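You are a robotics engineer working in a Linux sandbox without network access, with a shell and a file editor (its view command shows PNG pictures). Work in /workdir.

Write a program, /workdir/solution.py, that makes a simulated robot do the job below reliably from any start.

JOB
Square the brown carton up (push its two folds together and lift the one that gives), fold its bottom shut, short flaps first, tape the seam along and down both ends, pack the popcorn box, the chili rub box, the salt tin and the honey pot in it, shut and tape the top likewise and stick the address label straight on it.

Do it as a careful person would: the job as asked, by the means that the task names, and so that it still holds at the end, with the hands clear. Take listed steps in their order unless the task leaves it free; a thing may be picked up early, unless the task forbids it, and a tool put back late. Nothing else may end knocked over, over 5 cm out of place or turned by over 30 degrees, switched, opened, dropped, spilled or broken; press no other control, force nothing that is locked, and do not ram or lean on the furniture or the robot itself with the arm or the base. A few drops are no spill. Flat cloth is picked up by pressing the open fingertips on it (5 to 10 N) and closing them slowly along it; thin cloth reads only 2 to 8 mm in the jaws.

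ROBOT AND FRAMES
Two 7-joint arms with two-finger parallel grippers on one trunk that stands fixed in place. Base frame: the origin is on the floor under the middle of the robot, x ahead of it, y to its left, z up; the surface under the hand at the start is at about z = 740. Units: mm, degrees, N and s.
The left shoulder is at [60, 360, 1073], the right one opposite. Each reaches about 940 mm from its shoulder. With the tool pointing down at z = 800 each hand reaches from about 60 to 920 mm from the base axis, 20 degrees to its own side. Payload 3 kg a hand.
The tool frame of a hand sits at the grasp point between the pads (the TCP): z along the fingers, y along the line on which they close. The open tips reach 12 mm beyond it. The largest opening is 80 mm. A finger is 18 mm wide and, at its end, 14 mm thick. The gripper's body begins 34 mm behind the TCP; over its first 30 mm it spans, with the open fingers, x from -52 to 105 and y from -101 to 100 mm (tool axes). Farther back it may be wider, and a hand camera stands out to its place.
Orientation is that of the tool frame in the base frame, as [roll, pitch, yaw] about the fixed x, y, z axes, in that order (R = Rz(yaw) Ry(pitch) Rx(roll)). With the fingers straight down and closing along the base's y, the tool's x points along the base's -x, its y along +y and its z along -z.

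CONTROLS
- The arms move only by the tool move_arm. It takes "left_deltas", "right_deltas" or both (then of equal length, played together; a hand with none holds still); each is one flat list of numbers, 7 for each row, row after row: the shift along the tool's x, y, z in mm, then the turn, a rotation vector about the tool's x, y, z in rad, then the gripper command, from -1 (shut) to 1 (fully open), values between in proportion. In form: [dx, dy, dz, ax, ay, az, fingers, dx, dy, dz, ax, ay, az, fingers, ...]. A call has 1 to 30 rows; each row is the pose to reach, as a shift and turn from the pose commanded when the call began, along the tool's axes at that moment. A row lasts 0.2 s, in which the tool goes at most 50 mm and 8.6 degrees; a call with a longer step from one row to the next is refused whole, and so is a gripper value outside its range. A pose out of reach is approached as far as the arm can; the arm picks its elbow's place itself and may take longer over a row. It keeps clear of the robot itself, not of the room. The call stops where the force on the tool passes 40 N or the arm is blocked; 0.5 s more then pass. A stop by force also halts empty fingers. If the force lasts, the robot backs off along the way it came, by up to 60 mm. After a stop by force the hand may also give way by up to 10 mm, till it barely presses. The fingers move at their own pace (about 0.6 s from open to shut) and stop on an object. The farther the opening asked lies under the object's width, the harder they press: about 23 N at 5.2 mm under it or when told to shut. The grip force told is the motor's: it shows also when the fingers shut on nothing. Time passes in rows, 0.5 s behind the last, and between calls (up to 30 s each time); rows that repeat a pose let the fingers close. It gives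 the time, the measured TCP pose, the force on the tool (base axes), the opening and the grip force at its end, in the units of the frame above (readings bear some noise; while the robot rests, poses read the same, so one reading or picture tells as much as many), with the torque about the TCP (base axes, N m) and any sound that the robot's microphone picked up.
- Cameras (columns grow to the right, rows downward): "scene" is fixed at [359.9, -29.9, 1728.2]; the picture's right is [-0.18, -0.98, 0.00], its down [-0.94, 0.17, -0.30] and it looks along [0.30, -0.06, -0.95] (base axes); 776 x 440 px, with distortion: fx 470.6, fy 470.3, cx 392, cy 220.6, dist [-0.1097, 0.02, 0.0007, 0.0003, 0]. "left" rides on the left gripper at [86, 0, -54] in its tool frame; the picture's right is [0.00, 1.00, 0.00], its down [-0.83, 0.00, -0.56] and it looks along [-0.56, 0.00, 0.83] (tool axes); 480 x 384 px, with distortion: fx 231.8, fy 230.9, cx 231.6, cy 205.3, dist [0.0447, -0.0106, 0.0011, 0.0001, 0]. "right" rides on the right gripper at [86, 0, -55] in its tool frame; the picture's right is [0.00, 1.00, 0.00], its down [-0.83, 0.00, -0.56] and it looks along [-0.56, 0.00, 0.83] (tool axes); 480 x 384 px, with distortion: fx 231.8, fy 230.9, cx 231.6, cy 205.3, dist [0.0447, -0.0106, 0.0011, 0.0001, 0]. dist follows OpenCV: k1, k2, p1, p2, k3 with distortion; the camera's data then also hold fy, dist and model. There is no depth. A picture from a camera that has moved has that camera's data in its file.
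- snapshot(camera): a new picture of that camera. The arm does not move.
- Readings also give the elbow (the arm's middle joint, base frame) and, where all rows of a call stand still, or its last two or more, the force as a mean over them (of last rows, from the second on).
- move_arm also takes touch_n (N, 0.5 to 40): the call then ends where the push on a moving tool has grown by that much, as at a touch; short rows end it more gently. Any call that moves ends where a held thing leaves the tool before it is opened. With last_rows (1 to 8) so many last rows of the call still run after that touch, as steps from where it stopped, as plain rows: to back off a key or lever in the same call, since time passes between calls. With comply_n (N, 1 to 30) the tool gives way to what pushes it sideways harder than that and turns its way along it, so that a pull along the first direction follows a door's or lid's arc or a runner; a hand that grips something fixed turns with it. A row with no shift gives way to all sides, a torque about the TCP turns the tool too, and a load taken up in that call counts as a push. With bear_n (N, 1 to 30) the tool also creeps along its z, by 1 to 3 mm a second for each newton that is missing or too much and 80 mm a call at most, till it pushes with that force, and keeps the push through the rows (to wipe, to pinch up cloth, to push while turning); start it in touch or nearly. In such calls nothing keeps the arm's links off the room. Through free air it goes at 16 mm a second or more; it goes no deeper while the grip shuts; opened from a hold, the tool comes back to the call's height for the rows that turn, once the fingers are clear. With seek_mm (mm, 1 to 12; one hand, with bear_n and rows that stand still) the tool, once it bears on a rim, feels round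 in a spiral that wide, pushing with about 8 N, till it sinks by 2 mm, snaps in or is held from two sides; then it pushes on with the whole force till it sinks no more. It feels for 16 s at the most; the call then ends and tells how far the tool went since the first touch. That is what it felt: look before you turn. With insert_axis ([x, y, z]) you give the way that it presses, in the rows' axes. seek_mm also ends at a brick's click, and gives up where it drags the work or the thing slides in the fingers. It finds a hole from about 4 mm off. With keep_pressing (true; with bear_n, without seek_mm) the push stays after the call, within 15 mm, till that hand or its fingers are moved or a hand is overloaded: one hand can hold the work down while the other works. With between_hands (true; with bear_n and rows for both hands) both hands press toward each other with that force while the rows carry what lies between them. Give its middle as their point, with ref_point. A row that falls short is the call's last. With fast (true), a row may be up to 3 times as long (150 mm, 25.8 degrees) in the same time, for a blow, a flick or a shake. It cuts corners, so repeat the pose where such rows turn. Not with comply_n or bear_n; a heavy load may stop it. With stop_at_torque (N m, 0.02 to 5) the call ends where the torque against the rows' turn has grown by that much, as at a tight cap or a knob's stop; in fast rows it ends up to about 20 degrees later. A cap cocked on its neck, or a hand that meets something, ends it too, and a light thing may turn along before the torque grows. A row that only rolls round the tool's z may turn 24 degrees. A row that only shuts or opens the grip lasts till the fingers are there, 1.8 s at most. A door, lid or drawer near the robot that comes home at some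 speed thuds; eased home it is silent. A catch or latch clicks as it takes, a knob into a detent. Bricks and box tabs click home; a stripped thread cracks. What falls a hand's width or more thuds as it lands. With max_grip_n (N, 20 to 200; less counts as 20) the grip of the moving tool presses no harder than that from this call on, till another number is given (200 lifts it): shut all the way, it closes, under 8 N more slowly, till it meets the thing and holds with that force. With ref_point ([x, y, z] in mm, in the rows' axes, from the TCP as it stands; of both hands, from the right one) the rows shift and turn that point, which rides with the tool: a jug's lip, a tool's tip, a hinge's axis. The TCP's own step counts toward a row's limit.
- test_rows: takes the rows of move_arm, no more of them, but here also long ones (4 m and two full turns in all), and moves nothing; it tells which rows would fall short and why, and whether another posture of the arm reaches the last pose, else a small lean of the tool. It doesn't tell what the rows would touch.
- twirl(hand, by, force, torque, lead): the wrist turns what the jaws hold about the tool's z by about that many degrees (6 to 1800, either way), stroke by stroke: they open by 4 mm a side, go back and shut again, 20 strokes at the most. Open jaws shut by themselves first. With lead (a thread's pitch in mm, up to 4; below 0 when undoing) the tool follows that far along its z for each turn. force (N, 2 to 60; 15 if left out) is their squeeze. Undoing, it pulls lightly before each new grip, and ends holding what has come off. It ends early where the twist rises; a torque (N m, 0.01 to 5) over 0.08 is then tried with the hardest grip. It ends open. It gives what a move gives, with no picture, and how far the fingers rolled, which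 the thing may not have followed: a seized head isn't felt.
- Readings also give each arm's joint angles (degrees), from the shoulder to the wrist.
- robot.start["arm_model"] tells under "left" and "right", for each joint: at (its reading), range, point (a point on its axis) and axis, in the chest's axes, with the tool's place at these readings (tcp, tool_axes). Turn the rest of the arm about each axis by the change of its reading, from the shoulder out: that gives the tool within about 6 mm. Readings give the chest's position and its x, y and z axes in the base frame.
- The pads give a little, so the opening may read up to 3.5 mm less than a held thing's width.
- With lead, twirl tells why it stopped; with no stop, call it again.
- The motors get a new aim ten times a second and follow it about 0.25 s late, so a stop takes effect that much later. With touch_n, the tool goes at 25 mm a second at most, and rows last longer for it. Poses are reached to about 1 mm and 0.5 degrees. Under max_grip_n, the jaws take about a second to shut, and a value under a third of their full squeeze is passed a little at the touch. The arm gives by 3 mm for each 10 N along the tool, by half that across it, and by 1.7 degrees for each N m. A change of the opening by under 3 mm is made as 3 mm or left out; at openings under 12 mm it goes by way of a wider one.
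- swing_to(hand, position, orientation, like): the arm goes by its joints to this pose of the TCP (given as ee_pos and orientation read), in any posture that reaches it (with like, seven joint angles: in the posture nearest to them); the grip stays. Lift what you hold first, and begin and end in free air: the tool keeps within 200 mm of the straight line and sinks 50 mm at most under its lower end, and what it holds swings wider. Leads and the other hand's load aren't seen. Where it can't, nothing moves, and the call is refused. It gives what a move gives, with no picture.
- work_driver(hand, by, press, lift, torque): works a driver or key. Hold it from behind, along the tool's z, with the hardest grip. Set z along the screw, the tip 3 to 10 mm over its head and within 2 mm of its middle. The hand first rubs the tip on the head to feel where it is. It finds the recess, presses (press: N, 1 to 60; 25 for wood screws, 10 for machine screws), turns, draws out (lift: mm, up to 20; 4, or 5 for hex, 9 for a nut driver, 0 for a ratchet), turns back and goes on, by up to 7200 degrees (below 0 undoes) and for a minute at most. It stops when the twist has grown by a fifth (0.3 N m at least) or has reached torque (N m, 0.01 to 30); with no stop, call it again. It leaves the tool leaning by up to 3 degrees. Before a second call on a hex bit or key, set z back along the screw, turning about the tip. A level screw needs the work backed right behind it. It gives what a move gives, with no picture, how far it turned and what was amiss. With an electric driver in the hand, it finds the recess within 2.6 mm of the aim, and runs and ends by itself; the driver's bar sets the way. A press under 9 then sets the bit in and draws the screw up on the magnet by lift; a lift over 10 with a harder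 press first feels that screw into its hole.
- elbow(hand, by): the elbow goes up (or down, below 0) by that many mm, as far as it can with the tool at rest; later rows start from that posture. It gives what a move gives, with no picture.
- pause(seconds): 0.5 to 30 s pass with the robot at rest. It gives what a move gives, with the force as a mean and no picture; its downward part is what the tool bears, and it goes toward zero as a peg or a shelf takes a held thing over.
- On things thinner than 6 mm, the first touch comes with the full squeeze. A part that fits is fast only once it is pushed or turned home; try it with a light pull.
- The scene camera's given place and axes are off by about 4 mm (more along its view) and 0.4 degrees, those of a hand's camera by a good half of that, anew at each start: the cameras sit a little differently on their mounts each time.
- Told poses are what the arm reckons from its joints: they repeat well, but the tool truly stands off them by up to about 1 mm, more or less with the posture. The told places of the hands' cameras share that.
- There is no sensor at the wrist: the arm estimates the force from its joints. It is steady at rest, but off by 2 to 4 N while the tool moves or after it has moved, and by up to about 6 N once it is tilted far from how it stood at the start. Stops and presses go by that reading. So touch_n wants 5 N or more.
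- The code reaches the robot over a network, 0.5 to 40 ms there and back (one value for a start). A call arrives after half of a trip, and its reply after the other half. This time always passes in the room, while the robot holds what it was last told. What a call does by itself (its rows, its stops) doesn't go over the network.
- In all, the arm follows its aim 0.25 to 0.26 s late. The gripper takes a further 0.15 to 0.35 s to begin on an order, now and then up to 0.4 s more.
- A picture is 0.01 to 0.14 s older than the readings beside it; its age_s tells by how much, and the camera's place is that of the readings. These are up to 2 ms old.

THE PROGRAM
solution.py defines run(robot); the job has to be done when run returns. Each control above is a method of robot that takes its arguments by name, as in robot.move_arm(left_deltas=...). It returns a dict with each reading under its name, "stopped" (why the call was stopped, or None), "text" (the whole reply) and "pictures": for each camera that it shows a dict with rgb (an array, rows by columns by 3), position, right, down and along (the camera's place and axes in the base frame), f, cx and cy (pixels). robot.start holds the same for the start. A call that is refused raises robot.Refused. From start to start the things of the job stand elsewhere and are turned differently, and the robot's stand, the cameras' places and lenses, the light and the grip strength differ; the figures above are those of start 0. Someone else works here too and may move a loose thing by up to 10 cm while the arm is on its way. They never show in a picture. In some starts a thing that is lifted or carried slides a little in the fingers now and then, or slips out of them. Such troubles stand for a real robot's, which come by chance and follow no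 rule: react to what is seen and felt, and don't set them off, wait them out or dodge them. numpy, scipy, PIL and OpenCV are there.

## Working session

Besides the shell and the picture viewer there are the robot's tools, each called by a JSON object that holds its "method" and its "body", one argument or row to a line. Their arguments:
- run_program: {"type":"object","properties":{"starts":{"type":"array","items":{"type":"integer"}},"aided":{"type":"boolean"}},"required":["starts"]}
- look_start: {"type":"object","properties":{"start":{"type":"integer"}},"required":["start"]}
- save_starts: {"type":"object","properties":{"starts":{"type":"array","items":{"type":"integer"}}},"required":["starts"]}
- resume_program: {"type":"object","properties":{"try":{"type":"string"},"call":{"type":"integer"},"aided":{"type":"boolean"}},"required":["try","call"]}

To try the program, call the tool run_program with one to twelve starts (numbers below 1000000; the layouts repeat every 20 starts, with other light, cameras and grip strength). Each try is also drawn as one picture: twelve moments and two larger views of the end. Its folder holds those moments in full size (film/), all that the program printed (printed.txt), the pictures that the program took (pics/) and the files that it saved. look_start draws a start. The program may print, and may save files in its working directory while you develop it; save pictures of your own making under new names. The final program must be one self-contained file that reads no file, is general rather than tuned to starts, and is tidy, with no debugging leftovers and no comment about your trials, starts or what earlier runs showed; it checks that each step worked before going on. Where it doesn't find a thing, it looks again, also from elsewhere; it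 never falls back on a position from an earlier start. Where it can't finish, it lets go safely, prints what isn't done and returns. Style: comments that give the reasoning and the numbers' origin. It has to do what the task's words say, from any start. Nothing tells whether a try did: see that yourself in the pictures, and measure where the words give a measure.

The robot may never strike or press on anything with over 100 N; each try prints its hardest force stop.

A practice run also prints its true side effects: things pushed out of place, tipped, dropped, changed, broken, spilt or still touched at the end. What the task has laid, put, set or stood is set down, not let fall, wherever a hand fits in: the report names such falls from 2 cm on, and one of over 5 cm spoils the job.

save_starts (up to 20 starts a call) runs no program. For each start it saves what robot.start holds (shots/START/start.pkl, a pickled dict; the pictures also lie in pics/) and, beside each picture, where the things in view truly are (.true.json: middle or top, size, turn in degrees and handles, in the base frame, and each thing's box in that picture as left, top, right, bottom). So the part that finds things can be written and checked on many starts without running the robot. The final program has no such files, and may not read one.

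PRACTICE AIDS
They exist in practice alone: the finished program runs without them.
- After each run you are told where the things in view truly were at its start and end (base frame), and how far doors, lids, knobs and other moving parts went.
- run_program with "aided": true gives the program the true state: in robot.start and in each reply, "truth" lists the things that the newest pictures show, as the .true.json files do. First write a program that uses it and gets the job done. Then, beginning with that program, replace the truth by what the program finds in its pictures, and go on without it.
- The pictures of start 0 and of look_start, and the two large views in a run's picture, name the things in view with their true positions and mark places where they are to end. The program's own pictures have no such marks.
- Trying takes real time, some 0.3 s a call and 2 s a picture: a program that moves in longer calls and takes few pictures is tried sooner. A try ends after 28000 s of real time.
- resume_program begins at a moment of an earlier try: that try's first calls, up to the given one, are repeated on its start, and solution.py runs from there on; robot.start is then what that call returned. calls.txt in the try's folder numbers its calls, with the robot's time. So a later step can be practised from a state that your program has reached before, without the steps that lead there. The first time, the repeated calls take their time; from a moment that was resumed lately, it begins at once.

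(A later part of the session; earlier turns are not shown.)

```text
truly, at the start (base frame, mm): brown carton middle [569.0, -193.0, 742.0], turned -75.0 degrees; popcorn box middle [695.0, 52.0, 771.0], turned -89.0 degrees; brown carton inside top [524.0, -205.0, 818.0], turned -75.0 degrees; chili rub box middle [694.0, 158.0, 768.0], turned -89.0 degrees; salt tin middle [791.0, 56.0, 772.0], turned -89.0 degrees; honey pot middle [790.0, 156.0, 775.0], turned -89.0 degrees; address label middle [526.0, 79.0, 815.0], turned -107.0 degrees; brown carton back bottom flap middle [521.0, -362.0, 751.0], turned to 0.0 degrees (shut 90.0, open 0.0); brown carton back wall middle [609.0, -337.0, 751.0], turned to 178.0 degrees (shut 90.0, open 0.0); brown carton right bottom flap middle [534.0, -394.0, 744.0], turned to -0.0 degrees (shut 90.0, open 0.0); brown carton right wall middle [619.0, -371.0, 744.0], turned to 2.0 degrees (shut 90.0, open 0.0); label feeder middle [551.0, 71.0, 777.0], turned -107.0 degrees; brown carton back top flap middle [697.0, -313.0, 751.0], turned to 0.0 degrees (shut 90.0, open 0.0); brown carton right top flap middle [703.0, -348.0, 744.0], turned to -0.0 degrees (shut 90.0, open 0.0); brown carton front bottom flap middle [481.0, -217.0, 742.0], turned to 0.0 degrees (shut 90.0, open 0.0); gift board middle [743.0, 105.0, 746.0], turned -89.0 degrees
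truly, at the end (base frame, mm): brown carton middle [541.0, -378.0, 795.0], turned 53.0 degrees; popcorn box middle [748.0, -68.0, 759.0], turned -1.0 degrees; brown carton inside top [602.0, -425.0, 748.0], turned 53.0 degrees; chili rub box middle [694.0, 158.0, 768.0], turned -89.0 degrees; salt tin middle [791.0, 56.0, 772.0], turned -89.0 degrees; honey pot middle [790.0, 156.0, 775.0], turned -89.0 degrees; address label middle [526.0, 79.0, 815.0], turned -107.0 degrees; brown carton left top flap middle [536.0, -511.0, 882.0], turned to -0.2 degrees (shut 90.0, open 0.0); brown carton back top flap middle [695.0, -488.0, 860.0], turned to -71.8 degrees (shut 90.0, open 0.0); brown carton left wall middle [536.0, -511.0, 795.0], turned to 87.6 degrees (shut 90.0, open 0.0); brown carton back wall middle [666.0, -466.0, 795.0], turned to 92.4 degrees (shut 90.0, open 0.0); brown carton right top flap middle [671.0, -334.0, 882.0], turned to 1.4 degrees (shut 90.0, open 0.0); brown carton front top flap middle [512.0, -356.0, 859.0], turned to -72.6 degrees (shut 90.0, open 0.0); red tape gun middle [628.0, -694.0, 769.0], turned 0.0 degrees; brown carton left bottom flap middle [558.0, -480.0, 746.0], turned to 89.9 degrees (shut 90.0, open 0.0); label feeder middle [551.0, 71.0, 777.0], turned -107.0 degrees
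truly, parts that move: brown carton back bottom flap turns from 90 (shut) to 0 (open) degrees: 0 at the start, -0.3 to 90.4 on the way, 90 at the end; brown carton back wall turns from 90 (shut) to 0 (open) degrees: 178 at the start, 45 to 178 on the way, 92.4 at the end; brown carton right bottom flap turns from 90 (shut) to 0 (open) degrees: -0 at the start, -0.4 to 147.8 on the way, 89.9 at the end; brown carton right wall turns from 90 (shut) to 0 (open) degrees: 2 at the start, 2 to 135 on the way, 87.6 at the end; brown carton back top flap turns from 90 (shut) to 0 (open) degrees: 0 at the start, -120.9 to 1.7 on the way, -71.8 at the end; brown carton right top flap turns from 90 (shut) to 0 (open) degrees: -0 at the start, -0 to 1.5 on the way, 1.4 at the end; brown carton front bottom flap turns from 90 (shut) to 0 (open) degrees: 0 at the start, 0 to 90.3 on the way, 90.2 at the end; brown carton left top flap turns from 90 (shut) to 0 (open) degrees: 0 at the start, -0.2 to 0 on the way, -0.2 at the end
Trouble as I pack the popcorn box: stopped in row 6 (left hand): the held thing left the tool; the commanded pose is now the measured one
Trouble as I pack the popcorn box: a pose is out of reach
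Trouble as I pack the popcorn box: a pose is out of reach
Trouble as I pack the popcorn box: a pose is out of reach
Trouble as I pack the popcorn box: a pose is out of reach
Not done: pack the popcorn box; pack the chili rub box; pack the salt tin; pack the honey pot; look at the packed carton; fold the top's short flaps; fold the top's long flaps; tape the top; put the tape gun back; stick the label on

start 60: the program ran to its end; ended at 802 s after 416 calls; force stops 0; side effects: none; picture: runs/071_start60/film.png
truly, at the start (base frame, mm): brown carton middle [613.0, -196.0, 742.0], turned -108.0 degrees; popcorn box middle [704.0, 40.0, 771.0], turned -89.0 degrees; brown carton inside top [568.0, -181.0, 818.0], turned -108.0 degrees; chili rub box middle [703.0, 146.0, 768.0], turned -89.0 degrees; salt tin middle [800.0, 45.0, 772.0], turned -89.0 degrees; honey pot middle [799.0, 145.0, 775.0], turned -89.0 degrees; address label middle [541.0, 80.0, 815.0], turned -101.0 degrees; label feeder middle [566.0, 75.0, 777.0], turned -101.0 degrees; brown carton back bottom flap middle [481.0, -311.0, 751.0], turned to 0.0 degrees (shut 90.0, open 0.0); brown carton back wall middle [568.0, -339.0, 751.0], turned to 178.0 degrees (shut 90.0, open 0.0); brown carton front bottom flap middle [526.0, -168.0, 742.0], turned to 0.0 degrees (shut 90.0, open 0.0); brown carton left bottom flap middle [541.0, -136.0, 748.0], turned to 0.0 degrees (shut 90.0, open 0.0); brown carton left wall middle [624.0, -162.0, 748.0], turned to 2.0 degrees (shut 90.0, open 0.0); brown carton back top flap middle [655.0, -366.0, 751.0], turned to 0.0 degrees (shut 90.0, open 0.0); gift board middle [752.0, 94.0, 746.0], turned -89.0 degrees; brown carton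 front top flap middle [700.0, -223.0, 742.0], turned to 0.0 degrees (shut 90.0, open 0.0)
truly, at the end (base frame, mm): brown carton middle [587.0, -140.0, 795.0], turned 10.0 degrees; address label middle [598.0, -182.0, 850.0], turned -80.0 degrees; brown carton front top flap middle [593.0, -178.0, 848.0], turned to 90.4 degrees (shut 90.0, open 0.0); brown carton back top flap middle [610.0, -253.0, 848.0], turned to 90.2 degrees (shut 90.0, open 0.0); brown carton right top flap middle [674.0, -203.0, 844.0], turned to 90.9 degrees (shut 90.0, open 0.0); brown carton left top flap middle [529.0, -228.0, 842.0], turned to 93.2 degrees (shut 90.0, open 0.0); brown carton back wall middle [616.0, -291.0, 795.0], turned to 90.9 degrees (shut 90.0, open 0.0); brown carton right wall middle [712.0, -195.0, 795.0], turned to 89.1 degrees (shut 90.0, open 0.0); brown carton left wall middle [491.0, -236.0, 795.0], turned to 89.1 degrees (shut 90.0, open 0.0); label feeder middle [566.0, 75.0, 777.0], turned -101.0 degrees; red tape gun middle [663.0, -579.0, 769.0], turned 1.0 degrees
truly, parts that move: brown carton back bottom flap turns from 90 (shut) to 0 (open) degrees: 0 at the start, -0.2 to 90.4 on the way, 90 at the end; brown carton back wall turns from 90 (shut) to 0 (open) degrees: 178 at the start, 45 to 178 on the way, 90.9 at the end; brown carton front bottom flap turns from 90 (shut) to 0 (open) degrees: 0 at the start, 0 to 90.4 on the way, 90 at the end; brown carton left bottom flap turns from 90 (shut) to 0 (open) degrees: 0 at the start, 0 to 145.1 on the way, 89.7 at the end; brown carton left wall turns from 90 (shut) to 0 (open) degrees: 2 at the start, 2 to 135 on the way, 89.1 at the end; brown carton back top flap turns from 90 (shut)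 to 0 (open) degrees: 0 at the start, -120.9 to 90.4 on the way, 90.2 at the end; brown carton front top flap turns from 90 (shut) to 0 (open) degrees: 0 at the start, -121.5 to 90.4 on the way, 90.4 at the end; brown carton right top flap turns from 90 (shut) to 0 (open) degrees: -0 at the start, -0 to 149.2 on the way, 90.9 at the end
Trouble as I pack the popcorn box: the popcorn box is not in the jaws
Trouble as I pack the chili rub box: the chili rub box is not between the fingers
The carton is packed, taped and labelled.

start 64: the program ran to its end; ended at 1156 s after 606 calls; force stops 0; side effects: none; picture: runs/071_start64/film.png
truly, at the start (base frame, mm): brown carton middle [614.0, -172.0, 742.0], turned -104.0 degrees; popcorn box middle [706.0, 43.0, 771.0], turned -97.0 degrees; brown carton inside top [568.0, -160.0, 818.0], turned -104.0 degrees; chili rub box middle [718.0, 148.0, 768.0], turned -97.0 degrees; salt tin middle [801.0, 34.0, 772.0], turned -97.0 degrees; honey pot middle [813.0, 134.0, 775.0], turned -97.0 degrees; address label middle [523.0, 71.0, 815.0], turned -88.0 degrees; label feeder middle [548.0, 71.0, 777.0], turned -88.0 degrees; brown carton back bottom flap middle [488.0, -294.0, 751.0], turned to 0.0 degrees (shut 90.0, open 0.0); brown carton front bottom flap middle [525.0, -149.0, 742.0], turned to 0.0 degrees (shut 90.0, open 0.0); brown carton left bottom flap middle [538.0, -116.0, 748.0], turned to 0.0 degrees (shut 90.0, open 0.0); gift board middle [760.0, 90.0, 746.0], turned -97.0 degrees; brown carton back wall middle [576.0, -317.0, 751.0], turned to 178.0 degrees (shut 90.0, open 0.0); brown carton left wall middle [622.0, -138.0, 748.0], turned to 2.0 degrees (shut 90.0,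 open 0.0); brown carton right wall middle [568.0, -351.0, 744.0], turned to 2.0 degrees (shut 90.0, open 0.0); brown carton back top flap middle [665.0, -340.0, 751.0], turned to 0.0 degrees (shut 90.0, open 0.0)
truly, at the end (base frame, mm): brown carton middle [586.0, -139.0, 795.0], turned 11.0 degrees; address label middle [523.0, 71.0, 815.0], turned -88.0 degrees; red tape gun middle [629.0, -695.0, 769.0], turned 0.0 degrees; label feeder middle [548.0, 71.0, 777.0], turned -88.0 degrees; brown carton front top flap middle [594.0, -177.0, 848.0], turned to 90.4 degrees (shut 90.0, open 0.0); brown carton back top flap middle [610.0, -252.0, 848.0], turned to 90.4 degrees (shut 90.0, open 0.0); brown carton back wall middle [617.0, -290.0, 795.0], turned to 90.8 degrees (shut 90.0, open 0.0); brown carton left top flap middle [529.0, -228.0, 843.0], turned to 91.5 degrees (shut 90.0, open 0.0); brown carton right top flap middle [674.0, -201.0, 843.0], turned to 91.2 degrees (shut 90.0, open 0.0); gift board middle [760.0, 90.0, 746.0], turned -97.0 degrees; brown carton left wall middle [492.0, -236.0, 795.0], turned to 89.2 degrees (shut 90.0, open 0.0); brown carton right wall middle [712.0, -194.0, 795.0], turned to 89.2 degrees (shut 90.0, open 0.0); sachet middle [638.0, -870.0, 751.0], turned -90.0 degrees
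truly, parts that move: brown carton back bottom flap turns from 90 (shut) to 0 (open) degrees: 0 at the start, -0.1 to 90.4 on the way, 90 at the end; brown carton front bottom flap turns from 90 (shut) to 0 (open) degrees: 0 at the start, 0 to 90.5 on the way, 90 at the end; brown carton left bottom flap turns from 90 (shut) to 0 (open) degrees: 0 at the start, 0 to 147.6 on the way, 89.7 at the end; brown carton back wall turns from 90 (shut) to 0 (open) degrees: 178 at the start, 45 to 178 on the way, 90.8 at the end; brown carton left wall turns from 90 (shut) to 0 (open) degrees: 2 at the start, 2 to 135 on the way, 89.2 at the end; brown carton right wall turns from 90 (shut) to 0 (open) degrees: 2 at the start, 2 to 135 on the way, 89.2 at the end; brown carton back top flap turns from 90 (shut) to 0 (open) degrees: 0 at the start, -119.3 to 90.4 on the way, 90.4 at the end; brown carton right top flap turns from 90 (shut) to 0 (open) degrees: -0 at the start, -0 to 151 on the way, 91.2 at the end
Trouble as I tape the bottom: the tape has not gone down the near end
Trouble as I pack the salt tin: the salt tin is not between the fingers
Trouble as I tape the top: the tape has not gone down the near end
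Trouble as I tape the top: the tape does not stick to the carton's end
Trouble as I tape the top: the tape does not stick to the carton's end
Trouble as I tape the top: the tape has not gone down the near end
Trouble as I tape the top: the tape does not stick to the carton's end
Not done: tape the top; put the tape gun back; stick the label on

start 65: the program ran to its end; ended at 762 s after 397 calls; force stops 1, the hardest at 40 N; side effects: none; picture: runs/071_start65/film.png
truly, at the start (base frame, mm): brown carton middle [680.0, -178.0, 742.0], turned -126.0 degrees; popcorn box middle [701.0, 49.0, 771.0], turned -104.0 degrees; brown carton inside top [642.0, -150.0, 818.0], turned -126.0 degrees; chili rub box middle [727.0, 152.0, 768.0], turned -104.0 degrees; salt tin middle [795.0, 28.0, 772.0], turned -104.0 degrees; honey pot middle [819.0, 125.0, 775.0], turned -104.0 degrees; address label middle [513.0, 31.0, 815.0], turned -76.0 degrees; brown carton back bottom flap middle [518.0, -245.0, 751.0], turned to 0.0 degrees (shut 90.0, open 0.0); brown carton right bottom flap middle [500.0, -275.0, 744.0], turned to -0.0 degrees (shut 90.0, open 0.0); brown carton back wall middle [592.0, -299.0, 751.0], turned to 178.0 degrees (shut 90.0, open 0.0); brown carton right wall middle [571.0, -327.0, 744.0], turned to 2.0 degrees (shut 90.0, open 0.0); label feeder middle [538.0, 38.0, 777.0], turned -76.0 degrees; brown carton back top flap middle [666.0, -352.0, 751.0], turned to 0.0 degrees (shut 90.0, open 0.0); brown carton right top flap middle [642.0, -379.0, 744.0], turned to -0.0 degrees (shut 90.0, open 0.0); brown carton front bottom flap middle [606.0, -124.0, 742.0], turned to 0.0 degrees (shut 90.0, open 0.0); gift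 board middle [760.0, 88.0, 746.0], turned -104.0 degrees
truly, at the end (base frame, mm): brown carton middle [587.0, -141.0, 795.0], turned 10.0 degrees; salt tin middle [609.0, -260.0, 803.0], turned -160.0 degrees; honey pot middle [599.0, -207.0, 800.0], turned -166.0 degrees; address label middle [513.0, 31.0, 815.0], turned -76.0 degrees; brown carton front top flap middle [591.0, -166.0, 877.0], turned to 41.6 degrees (shut 90.0, open 0.0); red tape gun middle [625.0, -695.0, 769.0], turned 0.0 degrees; label feeder middle [538.0, 38.0, 777.0], turned -76.0 degrees; brown carton back top flap middle [612.0, -266.0, 876.0], turned to 41.9 degrees (shut 90.0, open 0.0); brown carton back wall middle [616.0, -291.0, 795.0], turned to 91.0 degrees (shut 90.0, open 0.0); brown carton left top flap middle [529.0, -229.0, 842.0], turned to 93.0 degrees (shut 90.0, open 0.0); brown carton right top flap middle [674.0, -203.0, 843.0], turned to 91.1 degrees (shut 90.0, open 0.0); gift board middle [760.0, 88.0, 746.0], turned -104.0 degrees; brown carton left wall middle [491.0, -236.0, 795.0], turned to 89.0 degrees (shut 90.0, open 0.0); brown carton right wall middle [712.0, -196.0, 795.0], turned to 89.0 degrees (shut 90.0, open 0.0); sachet middle [638.0, -870.0, 751.0], turned -90.0 degrees
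truly, parts that move: brown carton back bottom flap turns from 90 (shut) to 0 (open) degrees: 0 at the start, -0.2 to 90.3 on the way, 90 at the end; brown carton right bottom flap turns from 90 (shut) to 0 (open) degrees: -0 at the start, -0.7 to 154.8 on the way, 89.7 at the end; brown carton back wall turns from 90 (shut) to 0 (open) degrees: 178 at the start, 45 to 178 on the way, 91 at the end; brown carton right wall turns from 90 (shut) to 0 (open) degrees: 2 at the start, 2 to 135 on the way, 89 at the end; brown carton back top flap turns from 90 (shut) to 0 (open) degrees: 0 at the start, -120.7 to 90.4 on the way, 41.9 at the end; brown carton right top flap turns from 90 (shut) to 0 (open) degrees: -0 at the start, -0 to 150.6 on the way, 91.1 at the end; brown carton front bottom flap turns from 90 (shut) to 0 (open) degrees: 0 at the start, 0 to 90.4 on the way, 90 at the end; brown carton left bottom flap turns from 90 (shut) to 0 (open) degrees: 0 at the start, 0 to 145.2 on the way, 89.7 at the end
Trouble as I square the carton up: stopped in row 6 (left hand): the force on the tool passed its limit at 40 N (the readings are from after the stop); the commanded pose is now the measured one
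Trouble as I fold the top's long flaps: the long flaps stand up again
Trouble as I fold the top's long flaps: the long flaps stand up again
Trouble as I fold the top's long flaps: the long flaps stand up again
Trouble as I fold the top's long flaps: the long flaps stand up again
Trouble as I fold the top's long flaps: the long flaps stand up again
Not done: fold the top's long flaps; tape the top; put the tape gun back; stick the label on

start 69: the program ran to its end; ended at 759 s after 378 calls; force stops 0; side effects: none; picture: runs/071_start69/film.png
truly, at the start (base frame, mm): brown carton middle [604.0, -187.0, 742.0], turned -97.0 degrees; popcorn box middle [711.0, 8.0, 771.0], turned -92.0 degrees; brown carton inside top [557.0, -182.0, 818.0], turned -97.0 degrees; chili rub box middle [716.0, 114.0, 768.0], turned -92.0 degrees; salt tin middle [807.0, 7.0, 772.0], turned -92.0 degrees; honey pot middle [811.0, 107.0, 775.0], turned -92.0 degrees; address label middle [519.0, 20.0, 815.0], turned -70.0 degrees; label feeder middle [544.0, 29.0, 777.0], turned -70.0 degrees; brown carton back wall middle [587.0, -336.0, 751.0], turned to 178.0 degrees (shut 90.0, open 0.0); brown carton right wall middle [582.0, -371.0, 744.0], turned to 2.0 degrees (shut 90.0, open 0.0); brown carton back bottom flap middle [496.0, -325.0, 751.0], turned to 0.0 degrees (shut 90.0, open 0.0); brown carton back top flap middle [677.0, -347.0, 751.0], turned to 0.0 degrees (shut 90.0, open 0.0); brown carton right bottom flap middle [496.0, -361.0, 744.0], turned to -0.0 degrees (shut 90.0, open 0.0); brown carton right top flap middle [669.0, -381.0, 744.0], turned to -0.0 degrees (shut 90.0, open 0.0); gift board middle [761.0, 59.0, 746.0], turned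 -92.0 degrees; red tape gun middle [659.0, -544.0, 769.0], turned -5.0 degrees
truly, at the end (base frame, mm): brown carton middle [584.0, -140.0, 795.0], turned 11.0 degrees; address label middle [591.0, -178.0, 850.0], turned -79.0 degrees; brown carton back top flap middle [609.0, -253.0, 848.0], turned to 90.2 degrees (shut 90.0, open 0.0); brown carton front top flap middle [591.0, -178.0, 848.0], turned to 90.4 degrees (shut 90.0, open 0.0); brown carton left top flap middle [528.0, -229.0, 843.0], turned to 91.4 degrees (shut 90.0, open 0.0); brown carton right top flap middle [673.0, -202.0, 843.0], turned to 91.0 degrees (shut 90.0, open 0.0); brown carton back wall middle [617.0, -290.0, 795.0], turned to 91.3 degrees (shut 90.0, open 0.0); brown carton left wall middle [490.0, -237.0, 795.0], turned to 88.7 degrees (shut 90.0, open 0.0); brown carton right wall middle [710.0, -194.0, 795.0], turned to 88.7 degrees (shut 90.0, open 0.0); label feeder middle [544.0, 29.0, 777.0], turned -70.0 degrees; red tape gun middle [662.0, -546.0, 769.0], turned -5.0 degrees
truly, parts that move: brown carton back wall turns from 90 (shut) to 0 (open) degrees: 178 at the start, 45 to 178 on the way, 91.3 at the end; brown carton right wall turns from 90 (shut) to 0 (open) degrees: 2 at the start, 2 to 135 on the way, 88.7 at the end; brown carton back bottom flap turns from 90 (shut) to 0 (open) degrees: 0 at the start, -0.2 to 90.4 on the way, 90 at the end; brown carton back top flap turns from 90 (shut) to 0 (open) degrees: 0 at the start, -120.2 to 90.4 on the way, 90.2 at the end; brown carton right bottom flap turns from 90 (shut) to 0 (open) degrees: -0 at the start, -0.6 to 154.8 on the way, 89.7 at the end; brown carton right top flap turns from 90 (shut) to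 0 (open) degrees: -0 at the start, -0 to 150.3 on the way, 91 at the end; brown carton left wall turns from 90 (shut) to 0 (open) degrees: 2 at the start, 2 to 135 on the way, 88.7 at the end; brown carton left bottom flap turns from 90 (shut) to 0 (open) degrees: 0 at the start, 0 to 144.4 on the way, 89.7 at the end
The carton is packed, taped and labelled.

start 71: the program ran to its end; ended at 756 s after 396 calls; force stops 1, the hardest at 40 N; side effects: none; picture: runs/071_start71/film.png
truly, at the start (base frame, mm): brown carton middle [634.0, -166.0, 742.0], turned -80.0 degrees; popcorn box middle [698.0, 50.0, 771.0], turned -99.0 degrees; brown carton inside top [587.0, -174.0, 818.0], turned -80.0 degrees; chili rub box middle [715.0, 155.0, 768.0], turned -99.0 degrees; salt tin middle [793.0, 38.0, 772.0], turned -99.0 degrees; honey pot middle [809.0, 136.0, 775.0], turned -99.0 degrees; address label middle [511.0, 47.0, 815.0], turned -93.0 degrees; brown carton back bottom flap middle [569.0, -329.0, 751.0], turned to 0.0 degrees (shut 90.0, open 0.0); brown carton right bottom flap middle [578.0, -363.0, 744.0], turned to -0.0 degrees (shut 90.0, open 0.0); brown carton back wall middle [659.0, -313.0, 751.0], turned to 178.0 degrees (shut 90.0, open 0.0); brown carton right wall middle [665.0, -348.0, 744.0], turned to 2.0 degrees (shut 90.0, open 0.0); brown carton front bottom flap middle [544.0, -181.0, 742.0], turned to 0.0 degrees (shut 90.0, open 0.0); brown carton back top flap middle [749.0, -298.0, 751.0], turned to 0.0 degrees (shut 90.0, open 0.0); brown carton left bottom flap middle [541.0, -146.0, 748.0], turned to 0.0 degrees (shut 90.0, open 0.0); brown carton left wall middle [628.0, -131.0, 748.0], turned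 to 2.0 degrees (shut 90.0, open 0.0); label feeder middle [537.0, 45.0, 777.0], turned -93.0 degrees
truly, at the end (base frame, mm): brown carton middle [585.0, -140.0, 795.0], turned 10.0 degrees; salt tin middle [607.0, -258.0, 803.0], turned -155.0 degrees; address label middle [511.0, 47.0, 815.0], turned -93.0 degrees; red tape gun middle [624.0, -694.0, 769.0], turned 0.0 degrees; brown carton front top flap middle [589.0, -165.0, 877.0], turned to 41.7 degrees (shut 90.0, open 0.0); label feeder middle [537.0, 45.0, 777.0], turned -93.0 degrees; brown carton back top flap middle [610.0, -266.0, 877.0], turned to 41.2 degrees (shut 90.0, open 0.0); brown carton back wall middle [615.0, -291.0, 795.0], turned to 91.3 degrees (shut 90.0, open 0.0); brown carton left top flap middle [527.0, -228.0, 842.0], turned to 92.8 degrees (shut 90.0, open 0.0); brown carton right top flap middle [673.0, -204.0, 844.0], turned to 90.8 degrees (shut 90.0, open 0.0); gift board middle [754.0, 95.0, 746.0], turned -99.0 degrees; brown carton left wall middle [490.0, -235.0, 795.0], turned to 88.7 degrees (shut 90.0, open 0.0); brown carton right wall middle [710.0, -197.0, 795.0], turned to 88.7 degrees (shut 90.0, open 0.0); sachet middle [638.0, -870.0, 751.0], turned -90.0 degrees
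truly, parts that move: brown carton back bottom flap turns from 90 (shut) to 0 (open) degrees: 0 at the start, -0.2 to 90.5 on the way, 90 at the end; brown carton right bottom flap turns from 90 (shut) to 0 (open) degrees: -0 at the start, -0.6 to 155.3 on the way, 89.7 at the end; brown carton back wall turns from 90 (shut) to 0 (open) degrees: 178 at the start, 45 to 178 on the way, 91.3 at the end; brown carton right wall turns from 90 (shut) to 0 (open) degrees: 2 at the start, 2 to 135 on the way, 88.7 at the end; brown carton front bottom flap turns from 90 (shut) to 0 (open) degrees: 0 at the start, 0 to 90.4 on the way, 90 at the end; brown carton back top flap turns from 90 (shut) to 0 (open) degrees: 0 at the start, -122.7 to 90.4 on the way, 41.2 at the end; brown carton left bottom flap turns from 90 (shut) to 0 (open) degrees: 0 at the start, 0 to 145.1 on the way, 89.8 at the end; brown carton left wall turns from 90 (shut) to 0 (open) degrees: 2 at the start, 2 to 135 on the way, 88.7 at the end
Trouble as I square the carton up: stopped in row 6 (right hand): the force on the tool passed its limit at 40 N (the readings are from after the stop); the commanded pose is now the measured one
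Trouble as I fold the top's long flaps: the long flaps stand up again
Trouble as I fold the top's long flaps: the long flaps stand up again
Trouble as I fold the top's long flaps: the long flaps stand up again
Trouble as I fold the top's long flaps: the long flaps stand up again
Trouble as I fold the top's long flaps: the long flaps stand up again
Not done: fold the top's long flaps; tape the top; put the tape gun back; stick the label on

start 72: the program ran to its end; ended at 772 s after 401 calls; force stops 0; side effects: none; picture: runs/071_start72/film.png
truly, at the start (base frame, mm): brown carton middle [590.0, -186.0, 742.0], turned -61.0 degrees; popcorn box middle [712.0, 44.0, 771.0], turned -99.0 degrees; brown carton inside top [548.0, -209.0, 818.0], turned -61.0 degrees; chili rub box middle [728.0, 149.0, 768.0], turned -99.0 degrees; salt tin middle [807.0, 32.0, 772.0], turned -99.0 degrees; honey pot middle [823.0, 131.0, 775.0], turned -99.0 degrees; address label middle [531.0, 34.0, 815.0], turned -97.0 degrees; label feeder middle [557.0, 31.0, 777.0], turned -97.0 degrees; gift board middle [768.0, 89.0, 746.0], turned -99.0 degrees; brown carton left bottom flap middle [496.0, -197.0, 748.0], turned to 0.0 degrees (shut 90.0, open 0.0); brown carton front bottom flap middle [510.0, -230.0, 742.0], turned to 0.0 degrees (shut 90.0, open 0.0); brown carton left wall middle [573.0, -155.0, 748.0], turned to 2.0 degrees (shut 90.0, open 0.0); brown carton back bottom flap middle [582.0, -361.0, 751.0], turned to 0.0 degrees (shut 90.0, open 0.0); brown carton back wall middle [662.0, -317.0, 751.0], turned to 178.0 degrees (shut 90.0, open 0.0); brown carton left top flap middle [649.0, -113.0, 748.0], turned to 0.0 degrees (shut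 90.0, open 0.0); brown carton front top flap middle [670.0, -142.0, 742.0], turned to 0.0 degrees (shut 90.0, open 0.0)
truly, at the end (base frame, mm): brown carton middle [582.0, -141.0, 795.0], turned 11.0 degrees; address label middle [591.0, -182.0, 850.0], turned -80.0 degrees; brown carton back top flap middle [607.0, -253.0, 848.0], turned to 90.2 degrees (shut 90.0, open 0.0); brown carton front top flap middle [589.0, -178.0, 848.0], turned to 90.4 degrees (shut 90.0, open 0.0); brown carton right top flap middle [670.0, -203.0, 843.0], turned to 91.2 degrees (shut 90.0, open 0.0); brown carton left top flap middle [525.0, -229.0, 842.0], turned to 93.0 degrees (shut 90.0, open 0.0); brown carton back wall middle [614.0, -291.0, 795.0], turned to 91.4 degrees (shut 90.0, open 0.0); brown carton left wall middle [488.0, -237.0, 795.0], turned to 88.6 degrees (shut 90.0, open 0.0); brown carton right wall middle [708.0, -195.0, 795.0], turned to 88.6 degrees (shut 90.0, open 0.0); label feeder middle [557.0, 31.0, 777.0], turned -97.0 degrees
truly, parts that move: brown carton left bottom flap turns from 90 (shut) to 0 (open) degrees: 0 at the start, 0 to 152.7 on the way, 89.7 at the end; brown carton front bottom flap turns from 90 (shut) to 0 (open) degrees: 0 at the start, 0 to 90.4 on the way, 90 at the end; brown carton left wall turns from 90 (shut) to 0 (open) degrees: 2 at the start, 2 to 135 on the way, 88.6 at the end; brown carton back bottom flap turns from 90 (shut) to 0 (open) degrees: 0 at the start, -0.2 to 90.4 on the way, 90 at the end; brown carton back wall turns from 90 (shut) to 0 (open) degrees: 178 at the start, 45 to 178 on the way, 91.4 at the end; brown carton left top flap turns from 90 (shut) to 0 (open) degrees: 0 at the start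, 0 to 153.5 on the way, 93 at the end; brown carton front top flap turns from 90 (shut) to 0 (open) degrees: 0 at the start, -121.2 to 90.5 on the way, 90.4 at the end; brown carton back top flap turns from 90 (shut) to 0 (open) degrees: 0 at the start, -122 to 90.4 on the way, 90.2 at the end
Trouble as I pack the salt tin: stopped in row 5 (left hand): the held thing left the tool; the commanded pose is now the measured one
The carton is packed, taped and labelled.
```

```bash
cd /workdir; ls; cat mk.sh; wc -l src/*.py; ls runs | tail -30
```

```text
__pycache__
c_job_v1.py
dd.py
dev.py
devtail.py
fake.py
kin.py
lg.sh
lib0.py
mk.sh
mont.py
pics
runs
search.py
sheet.py
shots
solution.py
src
src_v2
src_v3
start0
steps.py
t1.py
t_all.py
t_box.py
t_col.py
t_good.py
t_held.py
t_hsv.py
t_ik.py
t_ik2.py
t_ik3.py
t_lab.py
t_mask.py
t_pad.py
t_see.py
t_show.py
t_sw.py
t_tape.py
t_tp.py
tab.py
v
vis0.py
vt.py
x1.py
x2.py
x3.py
x4.py
x5.py
x6.py
x_shoot.py
#!/bin/bash
# mk.sh truth|dev|final [extra.py]
cd /workdir
B=src/b_see.py; [ -f $B ] || B=src/b_stub.py
cat src/a_base.py $B src/c_job.py > solution.py
[ "$1" = final ] && exit 0
[ "$1" = truth ] && echo "USE_TRUTH = True" >> solution.py
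[ -n "$2" ] && cat $2 >> solution.py
cat devtail.py >> solution.py
python -c "import ast;ast.parse(open('solution.py').read())"
  216 src/a_base.py
  412 src/b_see.py
   23 src/b_stub.py
  757 src/c_job.py
 1408 total
063_start51
063_start52
063_start53
064_start41
064_start46
064_start47
064_start50
065_start41
065_start42
065_start43
065_start46
065_start47
065_start48
065_start50
065_start53
066_start47
067_start47
068_start48
069_start43
070_start43
071_start41
071_start42
071_start47
071_start48
071_start60
071_start64
071_start65
071_start69
071_start71
071_start72
```

```bash
cd /workdir; cat src/a_base.py
```

```text
"""Sets up the brown carton, packs it, tapes it shut and labels it.

The way through the job follows from how the things behave:
- The flat carton opens only when its folds are pushed together while one of them is lifted.
- Creases spring back by 50 to 60 degrees, but creep when they are held. So walls and short flaps
  are bent well past their place and held there, and one hand holds the long flaps down while the
  other one tapes.
- The carton is light and slides easily. It is worked on from two sides at once, and it is moved
  to wherever both arms reach for the next step.

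Everything is found by laying a model of its edges on the hand cameras' pictures. The sizes in the
models are measured on the things themselves. Each step checks its result by sight, feel or sound;
after a failure the hands let go, look again and repeat the step. Units: mm, degrees, N and s.
"""
import re
from collections import namedtuple
from contextlib import suppress
from copy import copy
from functools import partial
from itertools import cycle, product

import cv2
import numpy as np
from scipy.ndimage import map_coordinates
from scipy.spatial.transform import Rotation, Slerp

# ---------------------------------------------------------------------------- geometry
HANDS = ("left", "right")
X, Y, Z = np.eye(3)
TABLE = 740.0  # the surface under the hands, from the job's description


def cs(angle):
    return np.cos(np.radians(angle))


def sn(angle):
    return np.sin(np.radians(angle))


def level(heading):
    """The level unit vector with this heading."""
    return np.array([cs(heading), sn(heading), 0.0])


def point(xy, z):
    return np.array([xy[0], xy[1], z], float)


def unit(v):
    return np.asarray(v, float) / np.linalg.norm(v)


def turned(axis, angle):
    """The matrix of a turn about this axis."""
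    return Rotation.from_rotvec(unit(axis) * np.radians(angle)).as_matrix()


def frame(z, x):
    """Tool axes with the fingers along z and the camera's side as near to x as can be."""
    z = unit(z)
    x = unit(x - z * (x @ z))
    return np.column_stack([x, np.cross(z, x), z])


def leaning(side, lean):
    """Fingers down, the wrist leaning by `lean` toward `side`, the camera on that side."""
    return frame(-side * sn(lean) - Z * cs(lean), side * cs(lean) - Z * sn(lean))


def reaching(heading, lean):
    """Fingers down and, by `lean`, toward the heading; the camera on that side."""
    return leaning(level(heading), -lean)


def placed(feature, where, axes):
    """The tool pose that brings `feature` (tool frame) to `where`."""
    return where - axes @ np.asarray(feature, float), axes


def sides(left):
    """Each hand with the side that it works from."""
    return (("left", left), ("right", -left))


# Places on the hand. The tips are 12 mm beyond the TCP and a finger is 18 mm wide; the outer edge
# is the one on the camera's side.
TIP = (0, 0, 12)
INNER_EDGE = (-9, 0, 12)
OUTER_EDGE = (9, 0, 12)
DOWN = leaning(-X, 0)


class Trouble(Exception):
    """A step did not go as it should."""


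class OutOfReach(Trouble):
    """The hand has gone only as far as the arm can."""


def check(holds, otherwise):
    if not holds:
        raise Trouble(otherwise)


# ---------------------------------------------------------------------------- moving
class Arms:
    """Moves the hands through poses (position, axes) in the base frame. `aim` is the commanded
    pose, from which the rows of a call count; a hand that presses on something stands off it."""

    def __init__(self, robot):
        self.robot, self.now = robot, robot.start
        self.aim = {hand: self.pose(hand) for hand in HANDS}
        self.opening = {hand: 80.0 for hand in HANDS}
        self.sounds = []

    def pose(self, hand):
        axes = Rotation.from_euler("xyz", self.now[hand + "_orientation"], degrees=True)
        return np.array(self.now[hand + "_ee_pos"], float), axes.as_matrix()

    def force(self, hand):
        return np.array(self.now[hand + "_force"], float)

    def width(self, hand):
        return self.now[hand + "_width"]

    def joints(self, hand):
        return np.array(self.now[hand + "_joint angles"], float)

    def go(self, *stations, step=45, turn=8, rows=1, jaws=None, **options):
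        """Straight lines through stations ({hand: pose}), by at most `step` mm and `turn` degrees
        a row (the robot allows 50 and 8.6) and in at least `rows` rows to each. Returns whether a
        touch that was asked for ended the move."""
        self.opening.update(jaws or {})
        paths = {hand: [] for station in stations for hand in station}
        at = {hand: self.aim[hand] for hand in paths}
        for station in stations:
            count = rows
            for hand, (p, axes) in station.items():
                angle = np.degrees(Rotation.from_matrix(at[hand][1].T @ axes).magnitude())
                need = max(np.linalg.norm(p - at[hand][0]) / step, angle / turn)
                count = max(count, int(np.ceil(need)))
            for hand, (p0, axes0) in at.items():
                p1, axes1 = at[hand] = station.get(hand, at[hand])
                between = Slerp([0, 1], Rotation.from_matrix([axes0, axes1]))
                paths[hand] += [(p0 + (p1 - p0) * k, between(k).as_matrix())
                                for k in np.linspace(0, 1, count + 1)[1:]]
        total = len(next(iter(paths.values())))
        return any(self.play({hand: path[first:first + 30] for hand, path in paths.items()}, options)
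                   for first in range(0, total, 30))

    def call(self, control, **arguments):
        """Keeps the readings of the reply, and the words for what the microphone picked up."""
        try:
            self.now = getattr(self.robot, control)(**arguments)
        except self.robot.Refused as refusal:
            raise Trouble(f"{control} was refused: {refusal}") from None
        self.sounds += re.findall(r"\w+", " ".join(re.findall("heard:(.*)", self.now["text"])))

    def play(self, paths, options):
        """One call of move_arm. Any stop but a touch that was asked for is Trouble."""
        deltas = {}
        for hand, path in paths.items():
            p0, axes0 = self.aim[hand]
            deltas[hand + "_deltas"] = [
                float(value) for p, axes in path
                for value in (*axes0.T @ (p - p0), *Rotation.from_matrix(axes0.T @ axes).as_rotvec(),
                              self.opening[hand] / 40 - 1)]
        self.call("move_arm", **deltas, **options)
        stopped = self.now["stopped"]
        if not stopped and "out of reach" not in self.now["text"]:
            self.aim.update({hand: path[-1] for hand, path in paths.items()})
            return False
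        self.settle()
        if not stopped:
            raise OutOfReach("a pose is out of reach")
        check("as much as was asked" in stopped, stopped)
        return True

    def settle(self):
        """After a stop the robot's aim is where it stands, no longer where it was sent."""
        self.aim = {hand: self.pose(hand) for hand in HANDS}

    def shift(self, **by):
        self.go({hand: (self.aim[hand][0] + d, self.aim[hand][1]) for hand, d in by.items()}, step=30)

    def grip(self, hand, opening):
        """Returns the width that the jaws come to. Five rows cover their delay and their travel."""
        self.go({hand: self.aim[hand]}, rows=5, jaws={hand: opening})
        return self.width(hand)

    def wait(self, seconds):
        self.call("pause", seconds=seconds)

    def swing(self, hand, pose, like):
        """Goes to the pose by the joints, ending in the posture nearest to `like`."""
        orientation = Rotation.from_matrix(pose[1]).as_euler("xyz", degrees=True)
        self.call("swing_to", hand=hand, position=pose[0].tolist(), orientation=orientation.tolist(),
                  like=[float(angle) for angle in like])
        self.aim[hand] = pose
        if self.now["stopped"]:
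            self.settle()
            raise Trouble("the swing was stopped: " + self.now["stopped"])

    def feel(self, station, depths, push, enough):
        """Goes on through station(depth) till push() has grown by `enough` since the first
        depth, which is to be in free air. Returns that depth, or None if nothing resisted.
        Unlike a stop by touch_n, this leaves the push on, also that of the other hand."""
        self.go(station(depths[0]), step=6)
        free = push()
        for depth in depths[1:]:
            self.go(station(depth), step=3)
            if push() - free >= enough:
                return depth
        return None
```

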